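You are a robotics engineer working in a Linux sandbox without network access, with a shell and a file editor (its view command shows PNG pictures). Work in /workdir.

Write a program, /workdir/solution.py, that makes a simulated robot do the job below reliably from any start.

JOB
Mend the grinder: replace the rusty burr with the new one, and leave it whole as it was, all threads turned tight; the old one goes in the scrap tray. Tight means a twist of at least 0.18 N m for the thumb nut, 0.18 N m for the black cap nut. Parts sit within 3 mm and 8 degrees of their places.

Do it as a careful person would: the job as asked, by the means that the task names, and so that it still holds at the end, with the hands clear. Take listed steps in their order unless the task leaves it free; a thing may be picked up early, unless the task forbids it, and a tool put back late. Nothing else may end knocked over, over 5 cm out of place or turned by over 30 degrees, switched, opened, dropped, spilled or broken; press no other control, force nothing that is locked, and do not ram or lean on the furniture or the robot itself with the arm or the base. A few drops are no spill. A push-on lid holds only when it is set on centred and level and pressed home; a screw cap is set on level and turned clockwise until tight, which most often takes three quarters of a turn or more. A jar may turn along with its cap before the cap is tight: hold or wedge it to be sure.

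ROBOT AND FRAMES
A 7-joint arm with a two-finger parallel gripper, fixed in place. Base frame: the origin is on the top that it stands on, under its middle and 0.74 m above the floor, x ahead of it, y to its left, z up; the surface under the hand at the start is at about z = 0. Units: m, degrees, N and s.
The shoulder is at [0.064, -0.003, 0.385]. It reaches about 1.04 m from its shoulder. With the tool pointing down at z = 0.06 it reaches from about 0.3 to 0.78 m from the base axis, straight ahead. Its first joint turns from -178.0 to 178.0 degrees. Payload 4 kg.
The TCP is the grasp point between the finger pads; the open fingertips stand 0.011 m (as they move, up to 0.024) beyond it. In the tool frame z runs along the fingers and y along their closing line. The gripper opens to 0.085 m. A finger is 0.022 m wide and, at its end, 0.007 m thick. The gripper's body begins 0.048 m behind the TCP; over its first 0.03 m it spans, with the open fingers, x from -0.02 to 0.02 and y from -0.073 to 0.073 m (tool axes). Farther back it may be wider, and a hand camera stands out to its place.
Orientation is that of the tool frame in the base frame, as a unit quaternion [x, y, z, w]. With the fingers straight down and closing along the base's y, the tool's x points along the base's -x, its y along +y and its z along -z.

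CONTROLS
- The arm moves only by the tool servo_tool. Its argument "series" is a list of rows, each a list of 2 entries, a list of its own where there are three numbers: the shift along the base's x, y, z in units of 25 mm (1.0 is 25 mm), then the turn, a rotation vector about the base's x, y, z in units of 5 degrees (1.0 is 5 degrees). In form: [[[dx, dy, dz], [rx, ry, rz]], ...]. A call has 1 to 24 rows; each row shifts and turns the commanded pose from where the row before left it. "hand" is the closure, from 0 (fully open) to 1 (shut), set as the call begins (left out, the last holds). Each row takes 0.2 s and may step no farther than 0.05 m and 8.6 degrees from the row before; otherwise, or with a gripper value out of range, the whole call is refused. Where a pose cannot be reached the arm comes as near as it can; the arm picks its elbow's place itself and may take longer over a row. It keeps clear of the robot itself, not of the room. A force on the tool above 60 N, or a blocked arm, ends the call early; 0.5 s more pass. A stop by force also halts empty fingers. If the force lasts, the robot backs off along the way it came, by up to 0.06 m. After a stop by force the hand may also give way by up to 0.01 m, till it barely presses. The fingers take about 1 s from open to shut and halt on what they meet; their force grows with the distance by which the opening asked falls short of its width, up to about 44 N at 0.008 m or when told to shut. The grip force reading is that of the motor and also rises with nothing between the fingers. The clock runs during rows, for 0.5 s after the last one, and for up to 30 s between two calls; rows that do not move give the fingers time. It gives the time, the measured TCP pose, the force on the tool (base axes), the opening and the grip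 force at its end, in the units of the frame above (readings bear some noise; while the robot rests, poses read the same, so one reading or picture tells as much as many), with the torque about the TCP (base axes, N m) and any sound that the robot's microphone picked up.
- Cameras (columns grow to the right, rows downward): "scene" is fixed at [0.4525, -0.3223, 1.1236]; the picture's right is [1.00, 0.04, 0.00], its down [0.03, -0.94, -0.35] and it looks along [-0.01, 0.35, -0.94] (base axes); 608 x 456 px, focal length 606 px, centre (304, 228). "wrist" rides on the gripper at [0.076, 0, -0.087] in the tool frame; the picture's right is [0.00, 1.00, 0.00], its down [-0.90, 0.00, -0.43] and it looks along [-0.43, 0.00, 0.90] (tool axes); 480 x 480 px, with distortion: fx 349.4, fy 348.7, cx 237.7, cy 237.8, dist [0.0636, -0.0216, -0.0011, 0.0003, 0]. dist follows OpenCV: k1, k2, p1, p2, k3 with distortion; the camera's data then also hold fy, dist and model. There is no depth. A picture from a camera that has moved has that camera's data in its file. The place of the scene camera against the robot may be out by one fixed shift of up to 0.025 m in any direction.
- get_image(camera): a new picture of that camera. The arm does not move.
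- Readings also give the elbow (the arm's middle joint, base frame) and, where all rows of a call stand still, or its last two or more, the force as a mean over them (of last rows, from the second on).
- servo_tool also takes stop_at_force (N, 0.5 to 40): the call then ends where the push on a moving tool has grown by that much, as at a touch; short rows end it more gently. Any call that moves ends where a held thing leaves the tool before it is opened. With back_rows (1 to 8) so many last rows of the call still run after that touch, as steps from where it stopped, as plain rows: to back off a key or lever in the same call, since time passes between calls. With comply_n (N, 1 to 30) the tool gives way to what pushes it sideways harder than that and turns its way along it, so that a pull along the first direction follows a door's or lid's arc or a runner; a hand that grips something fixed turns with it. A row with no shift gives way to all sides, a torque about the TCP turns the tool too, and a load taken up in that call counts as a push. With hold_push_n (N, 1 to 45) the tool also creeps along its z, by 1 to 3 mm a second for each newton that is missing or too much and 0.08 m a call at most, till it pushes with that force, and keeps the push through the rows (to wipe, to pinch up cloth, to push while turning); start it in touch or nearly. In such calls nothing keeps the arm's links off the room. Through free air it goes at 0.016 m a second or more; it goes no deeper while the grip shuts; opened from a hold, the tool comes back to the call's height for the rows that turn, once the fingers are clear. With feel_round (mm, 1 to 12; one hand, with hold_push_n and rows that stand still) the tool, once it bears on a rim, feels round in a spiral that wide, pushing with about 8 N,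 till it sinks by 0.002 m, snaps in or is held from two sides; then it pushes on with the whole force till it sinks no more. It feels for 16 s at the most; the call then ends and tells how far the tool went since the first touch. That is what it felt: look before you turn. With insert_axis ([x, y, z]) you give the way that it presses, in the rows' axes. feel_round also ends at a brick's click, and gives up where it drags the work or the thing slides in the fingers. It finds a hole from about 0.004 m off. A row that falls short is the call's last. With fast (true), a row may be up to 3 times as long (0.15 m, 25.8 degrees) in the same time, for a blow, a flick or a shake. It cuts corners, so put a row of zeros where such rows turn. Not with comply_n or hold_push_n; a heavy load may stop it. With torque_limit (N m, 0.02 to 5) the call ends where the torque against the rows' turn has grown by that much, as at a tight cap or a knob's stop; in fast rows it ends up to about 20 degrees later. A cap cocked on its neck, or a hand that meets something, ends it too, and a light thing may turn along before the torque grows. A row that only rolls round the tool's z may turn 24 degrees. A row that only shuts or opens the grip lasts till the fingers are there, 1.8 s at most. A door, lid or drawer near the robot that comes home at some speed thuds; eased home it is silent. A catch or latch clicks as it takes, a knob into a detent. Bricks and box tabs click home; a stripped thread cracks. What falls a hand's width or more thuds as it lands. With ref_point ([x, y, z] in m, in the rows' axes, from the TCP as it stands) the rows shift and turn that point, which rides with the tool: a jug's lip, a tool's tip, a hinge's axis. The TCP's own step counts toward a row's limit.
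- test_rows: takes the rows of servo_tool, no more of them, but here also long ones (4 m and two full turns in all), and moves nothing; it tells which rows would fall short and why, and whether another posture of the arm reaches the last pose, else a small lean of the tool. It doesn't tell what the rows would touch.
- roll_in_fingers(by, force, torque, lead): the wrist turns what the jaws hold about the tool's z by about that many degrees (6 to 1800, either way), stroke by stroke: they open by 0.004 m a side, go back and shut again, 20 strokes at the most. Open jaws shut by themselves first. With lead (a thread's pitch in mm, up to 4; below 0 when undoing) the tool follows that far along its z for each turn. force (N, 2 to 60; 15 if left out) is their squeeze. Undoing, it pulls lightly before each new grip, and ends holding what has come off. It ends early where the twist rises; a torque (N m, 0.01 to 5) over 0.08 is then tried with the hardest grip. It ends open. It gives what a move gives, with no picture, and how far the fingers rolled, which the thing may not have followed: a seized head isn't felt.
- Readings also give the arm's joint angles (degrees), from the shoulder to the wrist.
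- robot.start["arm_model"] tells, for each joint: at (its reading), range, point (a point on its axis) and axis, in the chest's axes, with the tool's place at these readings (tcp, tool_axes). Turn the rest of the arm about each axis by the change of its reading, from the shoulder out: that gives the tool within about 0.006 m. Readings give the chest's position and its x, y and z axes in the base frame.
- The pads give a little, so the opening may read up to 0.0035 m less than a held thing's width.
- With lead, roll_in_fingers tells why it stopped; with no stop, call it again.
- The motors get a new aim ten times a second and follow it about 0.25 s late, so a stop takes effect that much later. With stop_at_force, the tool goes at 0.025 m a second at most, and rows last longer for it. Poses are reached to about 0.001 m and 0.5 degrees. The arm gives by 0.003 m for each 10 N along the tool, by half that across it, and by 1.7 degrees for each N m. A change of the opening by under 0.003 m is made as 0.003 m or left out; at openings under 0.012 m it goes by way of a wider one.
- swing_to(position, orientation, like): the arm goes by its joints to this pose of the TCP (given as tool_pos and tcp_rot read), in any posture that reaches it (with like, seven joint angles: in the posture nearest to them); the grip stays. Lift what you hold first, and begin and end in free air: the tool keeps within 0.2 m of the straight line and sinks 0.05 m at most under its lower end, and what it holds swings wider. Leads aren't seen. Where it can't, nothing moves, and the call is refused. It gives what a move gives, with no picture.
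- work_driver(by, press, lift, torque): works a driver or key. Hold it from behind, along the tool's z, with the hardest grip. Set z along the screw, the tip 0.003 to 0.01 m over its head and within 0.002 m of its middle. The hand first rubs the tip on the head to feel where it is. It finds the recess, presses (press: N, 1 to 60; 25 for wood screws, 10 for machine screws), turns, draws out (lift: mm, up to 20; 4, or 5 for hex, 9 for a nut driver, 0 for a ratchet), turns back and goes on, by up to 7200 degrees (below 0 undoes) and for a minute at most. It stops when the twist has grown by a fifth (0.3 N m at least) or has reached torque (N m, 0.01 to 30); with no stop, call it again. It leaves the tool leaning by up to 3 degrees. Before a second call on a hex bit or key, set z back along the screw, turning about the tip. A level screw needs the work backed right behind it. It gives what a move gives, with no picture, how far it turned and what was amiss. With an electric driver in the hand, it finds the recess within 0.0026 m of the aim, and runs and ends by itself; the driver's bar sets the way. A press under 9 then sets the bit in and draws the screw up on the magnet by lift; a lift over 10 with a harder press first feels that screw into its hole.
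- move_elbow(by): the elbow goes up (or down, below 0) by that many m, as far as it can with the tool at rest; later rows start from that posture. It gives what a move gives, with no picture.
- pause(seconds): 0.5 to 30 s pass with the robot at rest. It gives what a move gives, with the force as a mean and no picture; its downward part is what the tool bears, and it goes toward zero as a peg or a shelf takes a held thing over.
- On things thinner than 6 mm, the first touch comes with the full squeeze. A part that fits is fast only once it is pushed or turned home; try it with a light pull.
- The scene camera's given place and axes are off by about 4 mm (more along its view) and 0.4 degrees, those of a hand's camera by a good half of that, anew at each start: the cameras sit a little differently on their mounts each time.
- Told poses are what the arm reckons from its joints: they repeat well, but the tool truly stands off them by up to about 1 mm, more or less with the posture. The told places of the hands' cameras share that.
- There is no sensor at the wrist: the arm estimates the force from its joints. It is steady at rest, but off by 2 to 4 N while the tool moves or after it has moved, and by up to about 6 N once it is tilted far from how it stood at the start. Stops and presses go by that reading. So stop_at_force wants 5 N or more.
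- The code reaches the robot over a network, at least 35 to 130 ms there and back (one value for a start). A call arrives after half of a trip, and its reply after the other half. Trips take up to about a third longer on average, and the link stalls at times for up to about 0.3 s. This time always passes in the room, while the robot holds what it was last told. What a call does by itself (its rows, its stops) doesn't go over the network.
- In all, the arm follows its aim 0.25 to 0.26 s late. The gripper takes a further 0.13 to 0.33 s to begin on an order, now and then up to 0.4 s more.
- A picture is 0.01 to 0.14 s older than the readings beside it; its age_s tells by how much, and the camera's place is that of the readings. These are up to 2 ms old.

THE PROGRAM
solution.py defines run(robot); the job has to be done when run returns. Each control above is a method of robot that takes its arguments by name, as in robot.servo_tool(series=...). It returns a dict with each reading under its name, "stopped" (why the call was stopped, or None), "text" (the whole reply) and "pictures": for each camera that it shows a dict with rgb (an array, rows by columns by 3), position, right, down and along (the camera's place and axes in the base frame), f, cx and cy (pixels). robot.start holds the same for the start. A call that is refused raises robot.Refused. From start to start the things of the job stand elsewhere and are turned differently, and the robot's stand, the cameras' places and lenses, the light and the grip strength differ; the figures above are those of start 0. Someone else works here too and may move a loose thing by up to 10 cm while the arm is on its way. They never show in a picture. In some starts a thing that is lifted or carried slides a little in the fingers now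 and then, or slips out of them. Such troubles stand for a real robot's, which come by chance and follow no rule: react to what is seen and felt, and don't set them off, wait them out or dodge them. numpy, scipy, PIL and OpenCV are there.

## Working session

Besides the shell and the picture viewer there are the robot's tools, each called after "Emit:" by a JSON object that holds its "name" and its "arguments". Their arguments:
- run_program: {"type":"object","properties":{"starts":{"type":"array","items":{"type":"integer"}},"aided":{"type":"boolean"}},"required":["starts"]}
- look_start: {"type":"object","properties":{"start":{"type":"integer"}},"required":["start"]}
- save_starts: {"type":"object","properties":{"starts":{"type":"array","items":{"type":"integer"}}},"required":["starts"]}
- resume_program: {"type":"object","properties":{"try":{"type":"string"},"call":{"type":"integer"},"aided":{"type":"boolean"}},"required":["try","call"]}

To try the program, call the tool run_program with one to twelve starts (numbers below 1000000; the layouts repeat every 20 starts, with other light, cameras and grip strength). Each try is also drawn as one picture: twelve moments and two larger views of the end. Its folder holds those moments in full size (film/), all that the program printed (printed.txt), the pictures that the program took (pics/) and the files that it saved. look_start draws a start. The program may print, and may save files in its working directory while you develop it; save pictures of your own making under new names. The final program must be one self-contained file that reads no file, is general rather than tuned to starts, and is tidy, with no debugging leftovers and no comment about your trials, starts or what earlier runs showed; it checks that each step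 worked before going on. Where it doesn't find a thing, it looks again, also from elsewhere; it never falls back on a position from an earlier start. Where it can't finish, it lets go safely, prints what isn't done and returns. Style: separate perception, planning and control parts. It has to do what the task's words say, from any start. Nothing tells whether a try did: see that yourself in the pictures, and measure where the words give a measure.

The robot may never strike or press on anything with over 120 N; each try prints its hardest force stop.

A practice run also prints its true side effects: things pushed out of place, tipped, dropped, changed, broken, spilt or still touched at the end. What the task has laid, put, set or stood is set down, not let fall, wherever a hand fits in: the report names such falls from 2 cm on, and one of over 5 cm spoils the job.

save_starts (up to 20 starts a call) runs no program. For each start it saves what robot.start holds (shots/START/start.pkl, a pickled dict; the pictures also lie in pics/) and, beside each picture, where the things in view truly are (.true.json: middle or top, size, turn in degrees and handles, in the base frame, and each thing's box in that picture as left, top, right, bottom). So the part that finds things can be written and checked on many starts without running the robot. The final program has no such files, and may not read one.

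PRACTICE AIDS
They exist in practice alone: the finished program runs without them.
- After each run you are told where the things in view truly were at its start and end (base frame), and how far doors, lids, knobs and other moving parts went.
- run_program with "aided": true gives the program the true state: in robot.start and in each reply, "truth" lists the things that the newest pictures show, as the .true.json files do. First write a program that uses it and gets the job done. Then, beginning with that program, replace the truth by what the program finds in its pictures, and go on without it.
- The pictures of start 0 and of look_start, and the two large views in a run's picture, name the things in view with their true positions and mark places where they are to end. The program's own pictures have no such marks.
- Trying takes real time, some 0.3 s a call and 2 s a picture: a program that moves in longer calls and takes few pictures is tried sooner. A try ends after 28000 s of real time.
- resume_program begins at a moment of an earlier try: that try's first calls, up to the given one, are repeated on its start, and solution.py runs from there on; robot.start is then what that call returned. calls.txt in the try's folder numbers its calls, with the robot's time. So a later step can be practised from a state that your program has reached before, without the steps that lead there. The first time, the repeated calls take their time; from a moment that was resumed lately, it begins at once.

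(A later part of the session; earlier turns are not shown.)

Emit:
{"name": "run_program", "arguments": {"starts": [11,12,13,14,16,17,18,19], "aided": true}}

```text
start 11: the program ran to its end; ended at 1449 s after 697 calls; force stops 0; side effects: none; picture: runs/014_start11/film.png
truly, at the start (base frame, m): new burr middle [0.532, 0.436, 0.018], turned 75.0 degrees; grinder hopper middle [0.55, 0.29, 0.1], turned -180.0 degrees; black collar middle [0.55, 0.29, 0.137], turned 180.0 degrees; grinder crank middle [0.55, 0.246, 0.168], turned -90.0 degrees; thumb nut middle [0.635, 0.29, 0.087], turned -180.0 degrees; thumb nut middle [0.465, 0.29, 0.087], turned -180.0 degrees; black cap nut middle [0.55, 0.29, 0.167], turned -180.0 degrees; rusty burr middle [0.55, 0.29, 0.088], turned -180.0 degrees; bmill scrap top [0.348, 0.294, 0.004], turned -85.0 degrees
truly, at the end (base frame, m): new burr middle [0.55, 0.29, 0.088], turned 90.0 degrees; grinder hopper middle [0.551, 0.29, 0.1], turned 0.0 degrees; black collar middle [0.55, 0.289, 0.137], turned -116.0 degrees; grinder crank middle [0.557, 0.154, 0.014], turned -177.0 degrees; thumb nut middle [0.635, 0.29, 0.087], turned 59.0 degrees; thumb nut middle [0.465, 0.29, 0.087], turned 31.0 degrees; black cap nut middle [0.46, 0.418, 0.011], turned -63.0 degrees; rusty burr middle [0.348, 0.295, 0.022], turned -164.0 degrees; bmill scrap top [0.348, 0.294, 0.004], turned -85.0 degrees; leaflet middle [0.776, -0.035, 0.133], turned 179.0 degrees; scrap tray middle [0.348, 0.294, 0.015], turned -85.0 degrees
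Trouble while trying to take off the cap nut: it slipped out of the fingers.
Trouble while trying to take off the cap nut: it is not where it was expected.
Trouble while trying to take off the right thumb nut: it slipped out of the fingers.
Trouble while trying to fit the hopper: it slipped out of the fingers.
Trouble while trying to fit the left thumb nut: it slipped out of the fingers.
Trouble while trying to fit the left thumb nut: it is not where it was expected.
Trouble while trying to fit the collar: it is not where it was expected.
Trouble while trying to fit the collar: it has slid in the fingers.
Trouble while trying to fit the crank: it is not where it was expected.
Trouble while trying to fit the crank: it slipped out of the fingers.
Trouble while trying to fit the crank: it is not where it was expected.
Trouble while trying to fit the crank: the arm stopped on its way.
Trouble while trying to fit the crank: the arm stopped on its way.
Trouble while trying to fit the crank: the arm stopped on its way.
Trouble while trying to fit the crank: the arm stopped on its way.
Trouble while trying to fit the crank: the arm stopped on its way.
Stopped: could not fit the crank. Not done: fit the crank; fit the cap nut; set the crank straight; check the grinder and draw the hand clear.

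start 12: the program ran to its end; ended at 702 s after 290 calls; force stops 0; side effects: none; picture: runs/014_start12/film.png
truly, at the start (base frame, m): new burr middle [0.237, 0.31, 0.018], turned 13.0 degrees; grinder hopper middle [0.45, 0.34, 0.1], turned -180.0 degrees; black collar middle [0.45, 0.34, 0.137], turned 180.0 degrees; grinder crank middle [0.45, 0.296, 0.168], turned -90.0 degrees; thumb nut middle [0.535, 0.34, 0.087], turned -180.0 degrees; thumb nut middle [0.365, 0.34, 0.087], turned -180.0 degrees; black cap nut middle [0.45, 0.34, 0.167], turned -180.0 degrees; rusty burr middle [0.45, 0.34, 0.088], turned -180.0 degrees; bmill scrap top [0.136, 0.484, 0.004], turned 171.0 degrees
truly, at the end (base frame, m): new burr middle [0.235, 0.309, 0.018], turned 12.0 degrees; grinder hopper middle [0.291, 0.403, 0.04], turned -122.0 degrees; black collar middle [0.37, 0.219, 0.007], turned -128.0 degrees; grinder crank middle [0.549, 0.219, 0.024], turned 174.0 degrees; thumb nut middle [0.622, 0.308, 0.011], turned -98.0 degrees; thumb nut middle [0.269, 0.365, 0.012], turned -94.0 degrees; black cap nut middle [0.442, 0.471, 0.011], turned -81.0 degrees; rusty burr middle [0.45, 0.34, 0.088], turned -180.0 degrees; bmill scrap top [0.136, 0.484, 0.004], turned 171.0 degrees; leaflet middle [0.611, 0.018, 0.133], turned 179.0 degrees
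Trouble while trying to take off the collar: it slipped out of the fingers.
Trouble while trying to take off the right thumb nut: it slipped out of the fingers.
Trouble while trying to take off the hopper: it slipped out of the fingers.
Stopped: the hopper was not found. Not done: take off the hopper; put the rusty burr in the scrap tray; fit the new burr; fit the hopper; fit the right thumb nut; fit the left thumb nut; fit the collar; fit the crank; fit the cap nut; set the crank straight; check the grinder and draw the hand clear.

start 13: the program ran to its end; ended at 564 s after 246 calls; force stops 1, the hardest at 60 N; side effects: bmill collar on the floor; pressed on the robot itself with the arm or base; picture: runs/014_start13/film.png
truly, at the start (base frame, m): new burr middle [0.494, 0.004, 0.018], turned 77.0 degrees; grinder hopper middle [0.34, -0.15, 0.1], turned 90.0 degrees; black collar middle [0.34, -0.15, 0.137], turned 90.0 degrees; grinder crank middle [0.296, -0.15, 0.168], turned 180.0 degrees; thumb nut middle [0.34, -0.235, 0.087], turned 90.0 degrees; thumb nut middle [0.34, -0.065, 0.087], turned 90.0 degrees; black cap nut middle [0.34, -0.15, 0.167], turned 90.0 degrees; rusty burr middle [0.34, -0.15, 0.088], turned 90.0 degrees; bmill scrap top [0.34, 0.2, 0.004], turned 90.0 degrees
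truly, at the end (base frame, m): new burr middle [0.494, 0.004, 0.018], turned 77.0 degrees; grinder hopper middle [0.34, -0.15, 0.1], turned 90.0 degrees; grinder crank middle [0.174, -0.16, 0.014], turned -59.0 degrees; thumb nut middle [0.34, -0.235, 0.087], turned 90.0 degrees; thumb nut middle [0.34, -0.065, 0.087], turned 90.0 degrees; black cap nut middle [0.591, 0.017, 0.011], turned 71.0 degrees; rusty burr middle [0.34, -0.15, 0.088], turned 90.0 degrees; bmill scrap top [0.34, 0.2, 0.004], turned 90.0 degrees
Trouble while trying to take off the cap nut: it slipped out of the fingers.
Trouble while trying to take off the crank: it slipped out of the fingers.
Trouble while trying to take off the collar: it slipped out of the fingers.
Trouble while trying to take off the collar: the arm stopped on its way.
Trouble while trying to take off the collar: the arm stopped on its way.
Trouble while trying to take off the collar: the arm stopped on its way.
Trouble while trying to take off the collar: the arm stopped on its way.
Trouble while trying to take off the collar: the arm stopped on its way.
Trouble while trying to take off the collar: the arm stopped on its way.
Trouble while trying to take off the collar: the arm stopped on its way.
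Stopped: could not take off the collar. Not done: take off the collar; take off the left thumb nut; take off the right thumb nut; take off the hopper; put the rusty burr in the scrap tray; fit the new burr; fit the hopper; fit the right thumb nut; fit the left thumb nut; fit the collar; fit the crank; fit the cap nut; set the crank straight; check the grinder and draw the hand clear.

start 14: the program ran to its end; ended at 1075 s after 423 calls; force stops 1, the hardest at 61 N; side effects: bmill crank on the floor; bmill worn was dropped, not set down; picture: runs/014_start14/film.png
truly, at the start (base frame, m): new burr middle [0.72, 0.129, 0.018], turned 4.0 degrees; grinder hopper middle [0.55, 0.06, 0.1], turned 0.0 degrees; black collar middle [0.55, 0.06, 0.137], turned 0.0 degrees; grinder crank middle [0.55, 0.104, 0.168], turned 90.0 degrees; thumb nut middle [0.465, 0.06, 0.087], turned 0.0 degrees; thumb nut middle [0.635, 0.06, 0.087], turned 0.0 degrees; black cap nut middle [0.55, 0.06, 0.167], turned 0.0 degrees; rusty burr middle [0.55, 0.06, 0.088], turned 0.0 degrees; bmill scrap top [0.716, -0.069, 0.004], turned -173.0 degrees
truly, at the end (base frame, m): new burr middle [0.72, 0.129, 0.018], turned 4.0 degrees; grinder hopper middle [0.638, 0.272, 0.03], turned 10.0 degrees; black collar middle [0.603, 0.182, 0.007], turned 49.0 degrees; thumb nut middle [0.459, -0.07, 0.011], turned 73.0 degrees; thumb nut middle [0.602, -0.069, 0.011], turned 90.0 degrees; black cap nut middle [0.554, -0.027, 0.011], turned 99.0 degrees; rusty burr middle [0.588, 0.041, 0.088], turned 11.0 degrees; bmill scrap top [0.716, -0.069, 0.004], turned -173.0 degrees; scrap tray middle [0.716, -0.069, 0.015], turned -173.0 degrees
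Trouble while trying to take off the cap nut: it slipped out of the fingers.
Trouble while trying to take off the crank: it slipped out of the fingers.
Trouble while trying to put the rusty burr in the scrap tray: it slipped out of the fingers.
Trouble while trying to put the rusty burr in the scrap tray: the arm stopped on its way.
Stopped: the rusty burr was not found. Not done: put the rusty burr in the scrap tray; fit the new burr; fit the hopper; fit the right thumb nut; fit the left thumb nut; fit the collar; fit the crank; fit the cap nut; set the crank straight; check the grinder and draw the hand clear.

start 16: the program ran to its end; ended at 654 s after 261 calls; force stops 0; side effects: bmill worn was dropped, not set down; picture: runs/014_start16/film.png
truly, at the start (base frame, m): new burr middle [0.354, 0.385, 0.018], turned 102.0 degrees; grinder hopper middle [0.55, 0.34, 0.1], turned -180.0 degrees; black collar middle [0.55, 0.34, 0.137], turned 180.0 degrees; grinder crank middle [0.55, 0.296, 0.168], turned -90.0 degrees; thumb nut middle [0.635, 0.34, 0.087], turned -180.0 degrees; thumb nut middle [0.465, 0.34, 0.087], turned -180.0 degrees; black cap nut middle [0.55, 0.34, 0.167], turned -180.0 degrees; rusty burr middle [0.55, 0.34, 0.088], turned -180.0 degrees; bmill scrap top [0.2, 0.34, 0.004], turned 180.0 degrees
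truly, at the end (base frame, m): new burr middle [0.354, 0.385, 0.018], turned 102.0 degrees; grinder hopper middle [0.316, 0.508, 0.03], turned -162.0 degrees; black collar middle [0.407, 0.453, 0.007], turned -81.0 degrees; grinder crank middle [0.513, 0.203, 0.024], turned 145.0 degrees; thumb nut middle [0.527, 0.165, 0.013], turned -67.0 degrees; thumb nut middle [0.355, 0.137, 0.011], turned -129.0 degrees; black cap nut middle [0.476, 0.453, 0.011], turned -45.0 degrees; rusty burr middle [0.478, 0.368, 0.088], turned 162.0 degrees; bmill scrap top [0.2, 0.34, 0.004], turned 180.0 degrees; scrap tray middle [0.2, 0.34, 0.015], turned 180.0 degrees
Trouble while trying to take off the left thumb nut: it slipped out of the fingers.
Trouble while trying to take off the right thumb nut: it slipped out of the fingers.
Trouble while trying to put the rusty burr in the scrap tray: it slipped out of the fingers.
Stopped: the rusty burr was not found. Not done: put the rusty burr in the scrap tray; fit the new burr; fit the hopper; fit the right thumb nut; fit the left thumb nut; fit the collar; fit the crank; fit the cap nut; set the crank straight; check the grinder and draw the hand clear.

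start 17: the program ran to its end; ended at 1095 s after 489 calls; force stops 0; side effects: none; picture: runs/014_start17/film.png
truly, at the start (base frame, m): new burr middle [0.634, -0.127, 0.018], turned 138.0 degrees; grinder hopper middle [0.55, 0.06, 0.1], turned 0.0 degrees; black collar middle [0.55, 0.06, 0.137], turned 0.0 degrees; grinder crank middle [0.55, 0.104, 0.168], turned 90.0 degrees; thumb nut middle [0.465, 0.06, 0.087], turned 0.0 degrees; thumb nut middle [0.635, 0.06, 0.087], turned 0.0 degrees; black cap nut middle [0.55, 0.06, 0.167], turned 0.0 degrees; rusty burr middle [0.55, 0.06, 0.088], turned 0.0 degrees; bmill scrap top [0.754, 0.07, 0.004], turned -162.0 degrees; leaflet middle [0.293, 0.285, 0.133], turned -11.0 degrees
truly, at the end (base frame, m): new burr middle [0.551, 0.06, 0.088], turned 180.0 degrees; grinder hopper middle [0.55, 0.06, 0.1], turned 0.0 degrees; black collar middle [0.55, 0.059, 0.137], turned -111.0 degrees; grinder crank middle [0.552, 0.104, 0.168], turned 86.0 degrees; thumb nut middle [0.465, 0.06, 0.087], turned -155.0 degrees; thumb nut middle [0.635, 0.06, 0.087], turned -140.0 degrees; black cap nut middle [0.55, 0.06, 0.167], turned -147.0 degrees; rusty burr middle [0.754, 0.07, 0.022], turned -9.0 degrees; bmill scrap top [0.754, 0.07, 0.004], turned -162.0 degrees; scrap tray middle [0.754, 0.07, 0.015], turned -162.0 degrees; leaflet middle [0.293, 0.285, 0.133], turned -11.0 degrees
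Trouble while trying to take off the right thumb nut: it slipped out of the fingers.
Trouble while trying to fit the left thumb nut: it slipped out of the fingers.
Trouble while trying to fit the crank: it slipped out of the fingers.
Done: the burr is changed, the threads are tight and the old burr is in the tray.

start 18: the program ran to its end; ended at 727 s after 287 calls; force stops 0; side effects: none; picture: runs/014_start18/film.png
truly, at the start (base frame, m): new burr middle [0.313, 0.462, 0.018], turned 81.0 degrees; grinder hopper middle [0.55, 0.34, 0.1], turned -180.0 degrees; black collar middle [0.55, 0.34, 0.137], turned 180.0 degrees; grinder crank middle [0.55, 0.296, 0.168], turned -90.0 degrees; thumb nut middle [0.635, 0.34, 0.087], turned -180.0 degrees; thumb nut middle [0.465, 0.34, 0.087], turned -180.0 degrees; black cap nut middle [0.55, 0.34, 0.167], turned -180.0 degrees; rusty burr middle [0.55, 0.34, 0.088], turned -180.0 degrees; bmill scrap top [0.2, 0.34, 0.004], turned 180.0 degrees
truly, at the end (base frame, m): new burr middle [0.313, 0.462, 0.018], turned 81.0 degrees; grinder hopper middle [0.55, 0.313, 0.149], turned -178.0 degrees; black collar middle [0.37, 0.345, 0.007], turned 169.0 degrees; grinder crank middle [0.461, 0.202, 0.024], turned 177.0 degrees; thumb nut middle [0.556, 0.181, 0.011], turned -57.0 degrees; thumb nut middle [0.386, 0.272, 0.011], turned -86.0 degrees; black cap nut middle [0.477, 0.451, 0.011], turned -47.0 degrees; rusty burr middle [0.55, 0.34, 0.088], turned -180.0 degrees; bmill scrap top [0.2, 0.34, 0.004], turned 180.0 degrees
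Trouble while trying to take off the collar: it slipped out of the fingers.
Trouble while trying to take off the left thumb nut: it slipped out of the fingers.
Trouble while trying to take off the hopper: it slipped out of the fingers.
Stopped: the hopper was not found. Not done: take off the hopper; put the rusty burr in the scrap tray; fit the new burr; fit the hopper; fit the right thumb nut; fit the left thumb nut; fit the collar; fit the crank; fit the cap nut; set the crank straight; check the grinder and draw the hand clear.

start 19: the program ran to its end; ended at 316 s after 120 calls; force stops 0; side effects: bmill top on the floor; picture: runs/014_start19/film.png
truly, at the start (base frame, m): new burr middle [0.572, 0.447, 0.018], turned -23.0 degrees; grinder hopper middle [0.55, 0.29, 0.1], turned -180.0 degrees; black collar middle [0.55, 0.29, 0.137], turned 180.0 degrees; grinder crank middle [0.55, 0.246, 0.168], turned -90.0 degrees; thumb nut middle [0.635, 0.29, 0.087], turned -180.0 degrees; thumb nut middle [0.465, 0.29, 0.087], turned -180.0 degrees; black cap nut middle [0.55, 0.29, 0.167], turned -180.0 degrees; rusty burr middle [0.55, 0.29, 0.088], turned -180.0 degrees; bmill scrap top [0.433, 0.436, 0.004], turned 105.0 degrees; leaflet middle [0.647, -0.013, 0.133], turned -180.0 degrees
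truly, at the end (base frame, m): new burr middle [0.572, 0.447, 0.018], turned -23.0 degrees; grinder hopper middle [0.55, 0.29, 0.1], turned -180.0 degrees; black collar middle [0.55, 0.29, 0.137], turned -180.0 degrees; grinder crank middle [0.55, 0.243, 0.162], turned -90.0 degrees; thumb nut middle [0.635, 0.29, 0.087], turned -180.0 degrees; thumb nut middle [0.465, 0.29, 0.087], turned -180.0 degrees; black cap nut middle [-0.036, 0.715, -0.729], turned -82.0 degrees; rusty burr middle [0.55, 0.29, 0.088], turned -180.0 degrees; bmill scrap top [0.433, 0.436, 0.004], turned 105.0 degrees
Trouble while trying to take off the cap nut: it slipped out of the fingers.
Stopped: the cap nut was not found. Not done: take off the cap nut; take off the crank; take off the collar; take off the left thumb nut; take off the right thumb nut; take off the hopper; put the rusty burr in the scrap tray; fit the new burr; fit the hopper; fit the right thumb nut; fit the left thumb nut; fit the collar; fit the crank; fit the cap nut; set the crank straight; check the grinder and draw the hand clear.
```

```bash
cd /workdir; cat dev/around.sh; W=210 dev/around.sh 014_start13 "INJECTED" 12 45 3
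```

```text
#!/bin/bash
# around.sh run pattern before after [nth]
n=$(grep -n "$2" /workdir/runs/$1/log.txt | sed -n "${5:-1}p" | cut -d: -f1)
sed -n "$((n-$3)),$((n+$4))p" /workdir/runs/$1/log.txt | grep -v "\. pic" | sed 's/  */ /g; s/\.0\([],]\)/\1/g; s/stop_at_force/saf/; s/ (0.0s)//; s/stopped in //' | cut -c1-${W:-185}
 101 237.7 ~ follow black collar 0.51 at [341,-150,137] yaw 90 tilt 0.0 ERR [0.4,-0.2,-0.3] dyaw 0.0 truetilt 0
 103 239.4 . servo 4 d[-0.1,-0.7,-9.6] r[0,-0,15] -> p[339.9,-151,196.1] h-60 F[1.9,-0.5,-0.1] Tz0.21 g50.5 J23,-14 
 104 241.8 . servo 4 d[0,0,-40] r[0,0,0] {'saf': 8} -> p[339.9,-151.1,155.8] h-60 F[-0.2,0.3,0.3] Tz0.2 g50.5 J18,-9 
 105 241.8 ~ follow black collar 0.61 at [341,-150,136] yaw 87 tilt 0.1 ERR [0.5,0.1,-0.5] dyaw 0.0 truetilt 0
 106 243.4 . servo 1 d[0,0,0] r[0,0,0] {'hand': 1.0} -> p[339.8,-151.1,155.8] h-60 F[0.1,0,0.5] Tz0.18 g32.3 J18,-9 
 106 243.4 = held [-0.6,0,26.4] crook 0.1 square True
 106 243.4 PARK
 108 243.4 SET_DOWN
 109 246.7 . servo 4 d[0,0,51] r[0,0,0] {'saf': 20} -> p[339.2,-150.8,207.5] h-60 F[1,0.5,-1.1] Tz0.03 g32.3 J24,-15 
 110 248.1 . servo 4 d[50.5,-6.9,-30] r[0,0,15] -> p[390.5,-157.9,176.7] h-45 F[0.2,1.5,0.1] Tz0.14 g32.3 J20,-3 
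 110 248.1 INJECTED DROP
 111 249.3 . servo 1 d[0,0,0] r[0,0,0] {'hand': 0.46} -> p[390.4,-157.8,176.8] h-46 F[0.5,1.6,0.6] Tz0.16 g46.4 J20,-3 
 112 250.8 . servo 1 d[0,0,0] r[0,0,0] {'hand': 1.0} -> p[390.4,-157.8,176.8] h-46 F[0.5,1.6,0.6] Tz0.16 g0.0 J20,-3 heard: thud
 112 250.8 PRINT Trouble while trying to take off the collar: it slipped out of the fingers.
 112 250.8 RECOVER
 113 252.4 . servo 1 d[0,0,0] r[0,0,0] {'hand': 0.47} -> p[390.4,-157.8,176.8] h-46 F[0.6,1.6,0.6] Tz0.15 g45.6 J20,-3 
 114 255.0 . pause 0 d[0,0,0] r[0,0,0] {'seconds': 2} -> p[390.4,-157.8,176.8] h-46 F[0.6,1.6,0.6] Tz0.16 g45.6 J20,-3 
 114 255.0 TAKE_OFF collar
 114 255.0 FIND collar
 115 256.6 . servo 5 d[0,0,73.2] r[-0,-0,0] -> p[390.3,-157.7,250.7] h-46 F[0,0.7,0.5] Tz0.03 g45.6 J24,-8 
 116 256.6 ~ candidates black collar 0.13 [391,145,17]; 0.01 [486,-7,17] (0.1s)
 116 256.6 _INSPECT collar
 117 261.1 . servo 18 d[-6.3,302.7,-136.3] r[0,0,15] -> p[383.7,145.4,114] h-31 F[0.6,0.4,1] Tz0.29 g45.6 J11,-36 
 119 265.1 . servo 16 d[0.3,0.1,0.6] r[0,-0,110] -> p[383.8,145.5,114] h79 F[0.7,-0.9,0.9] Tz0.02 g45.6 J-14,31 
 120 265.1 ~ identify black collar 0.01 at [379,150,17] yaw 177 tilt 90.0 ERR [-674.5,53.8,741] dyaw 0.0 truetilt 90 (0.1s)
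 121 271.0 . servo 24 d[27.3,-240.8,147.5] r[0,0,-178] -> p[411,-95.9,261.6] h-99 F[0,1.6,-0.8] Tz0.15 g45.6 J32,-69 
 122 273.0 . servo 7 d[-20.5,-62.1,38.5] r[-0,-0,-46] -> p[390.7,-158.3,300.1] h-145 F[0.6,0.5,-0.2] Tz0.05 g45.6 J46,-103 
 124 277.3 . servo 18 d[0.1,0.6,-0] r[0,0,120] -> p[390.6,-158.1,299.4] h-26 F[1.6,-0.1,1.8] Tz0.2 g45.6 J20,6 
 126 281.8 . servo 18 d[-0.3,0.4,0.6] r[0,0,120] -> p[390.4,-157.6,299.4] h94 F[0.4,0.4,1.4] Tz0.09 g45.6 J-4,118 
 128 281.8 ~ candidates black collar 0.04 [368,139,-0]
 128 281.8 ~ candidates black collar 0.04 [486,-3,17] (0.1s)
 128 281.8 ~ candidates black collar
 128 281.8 ~ candidates black collar 0.21 [219,-54,-0]; 0.16 [351,-160,165]; 0.10 [352,-174,70]; 0.07 [376,189,17] (0.5s)
 128 281.8 _INSPECT collar
 129 285.4 . servo 10 d[-47.3,60.9,-123.4] r[0,-0,-58] -> p[343.1,-97,176.4] h36 F[-0.3,1.1,1.3] Tz0.12 g45.6 J9,64 
 131 289.3 . servo 16 d[-0.1,0.1,-8.7] r[0,0,-110] -> p[344.1,-97.3,167.5] h-74 F[0.2,-0.1,1.2] Tz0.07 g45.6 J36,-16 
 132 289.3 ~ identify black collar 0.00 at [264,-75,7] yaw -1 tilt 0.0 (0.2s)
 132 289.3 _INSPECT collar
 133 291.5 . servo 6 d[6.7,-62.7,92] r[-0,0,-10] -> p[349.7,-159.7,260] h-84 F[0.7,0.5,0.1] Tz0.08 g45.6 J52,-31 
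 135 295.4 . servo 16 d[0.8,-0.3,-0.5] r[0,-0,110] -> p[352.2,-159.6,259.9] h26 F[1.2,0.4,-0.1] Tz0.1 g45.6 J25,65 
 136 295.4 ~ identify black collar 0.00 at [348,-159,172] yaw 5 tilt 0.0 (0.1s)
 137 298.2 . servo 9 d[70.5,-17.3,40.2] r[0,0,-52] -> p[422.9,-176.9,299.6] h-26 F[0.5,1.1,-0.2] Tz0.12 g45.6 J38,16 
 138 298.2 ~ candidates black collar 0.04 [484,-2,17] (0.1s)
 139 301.2 . servo 11 d[-147.8,-31.3,0.4] r[-0,0,-18] -> p[274.6,-208,299.5] h-44 F[1.2,0.3,0.9] Tz-0.01 g45.6 J46,10 
```

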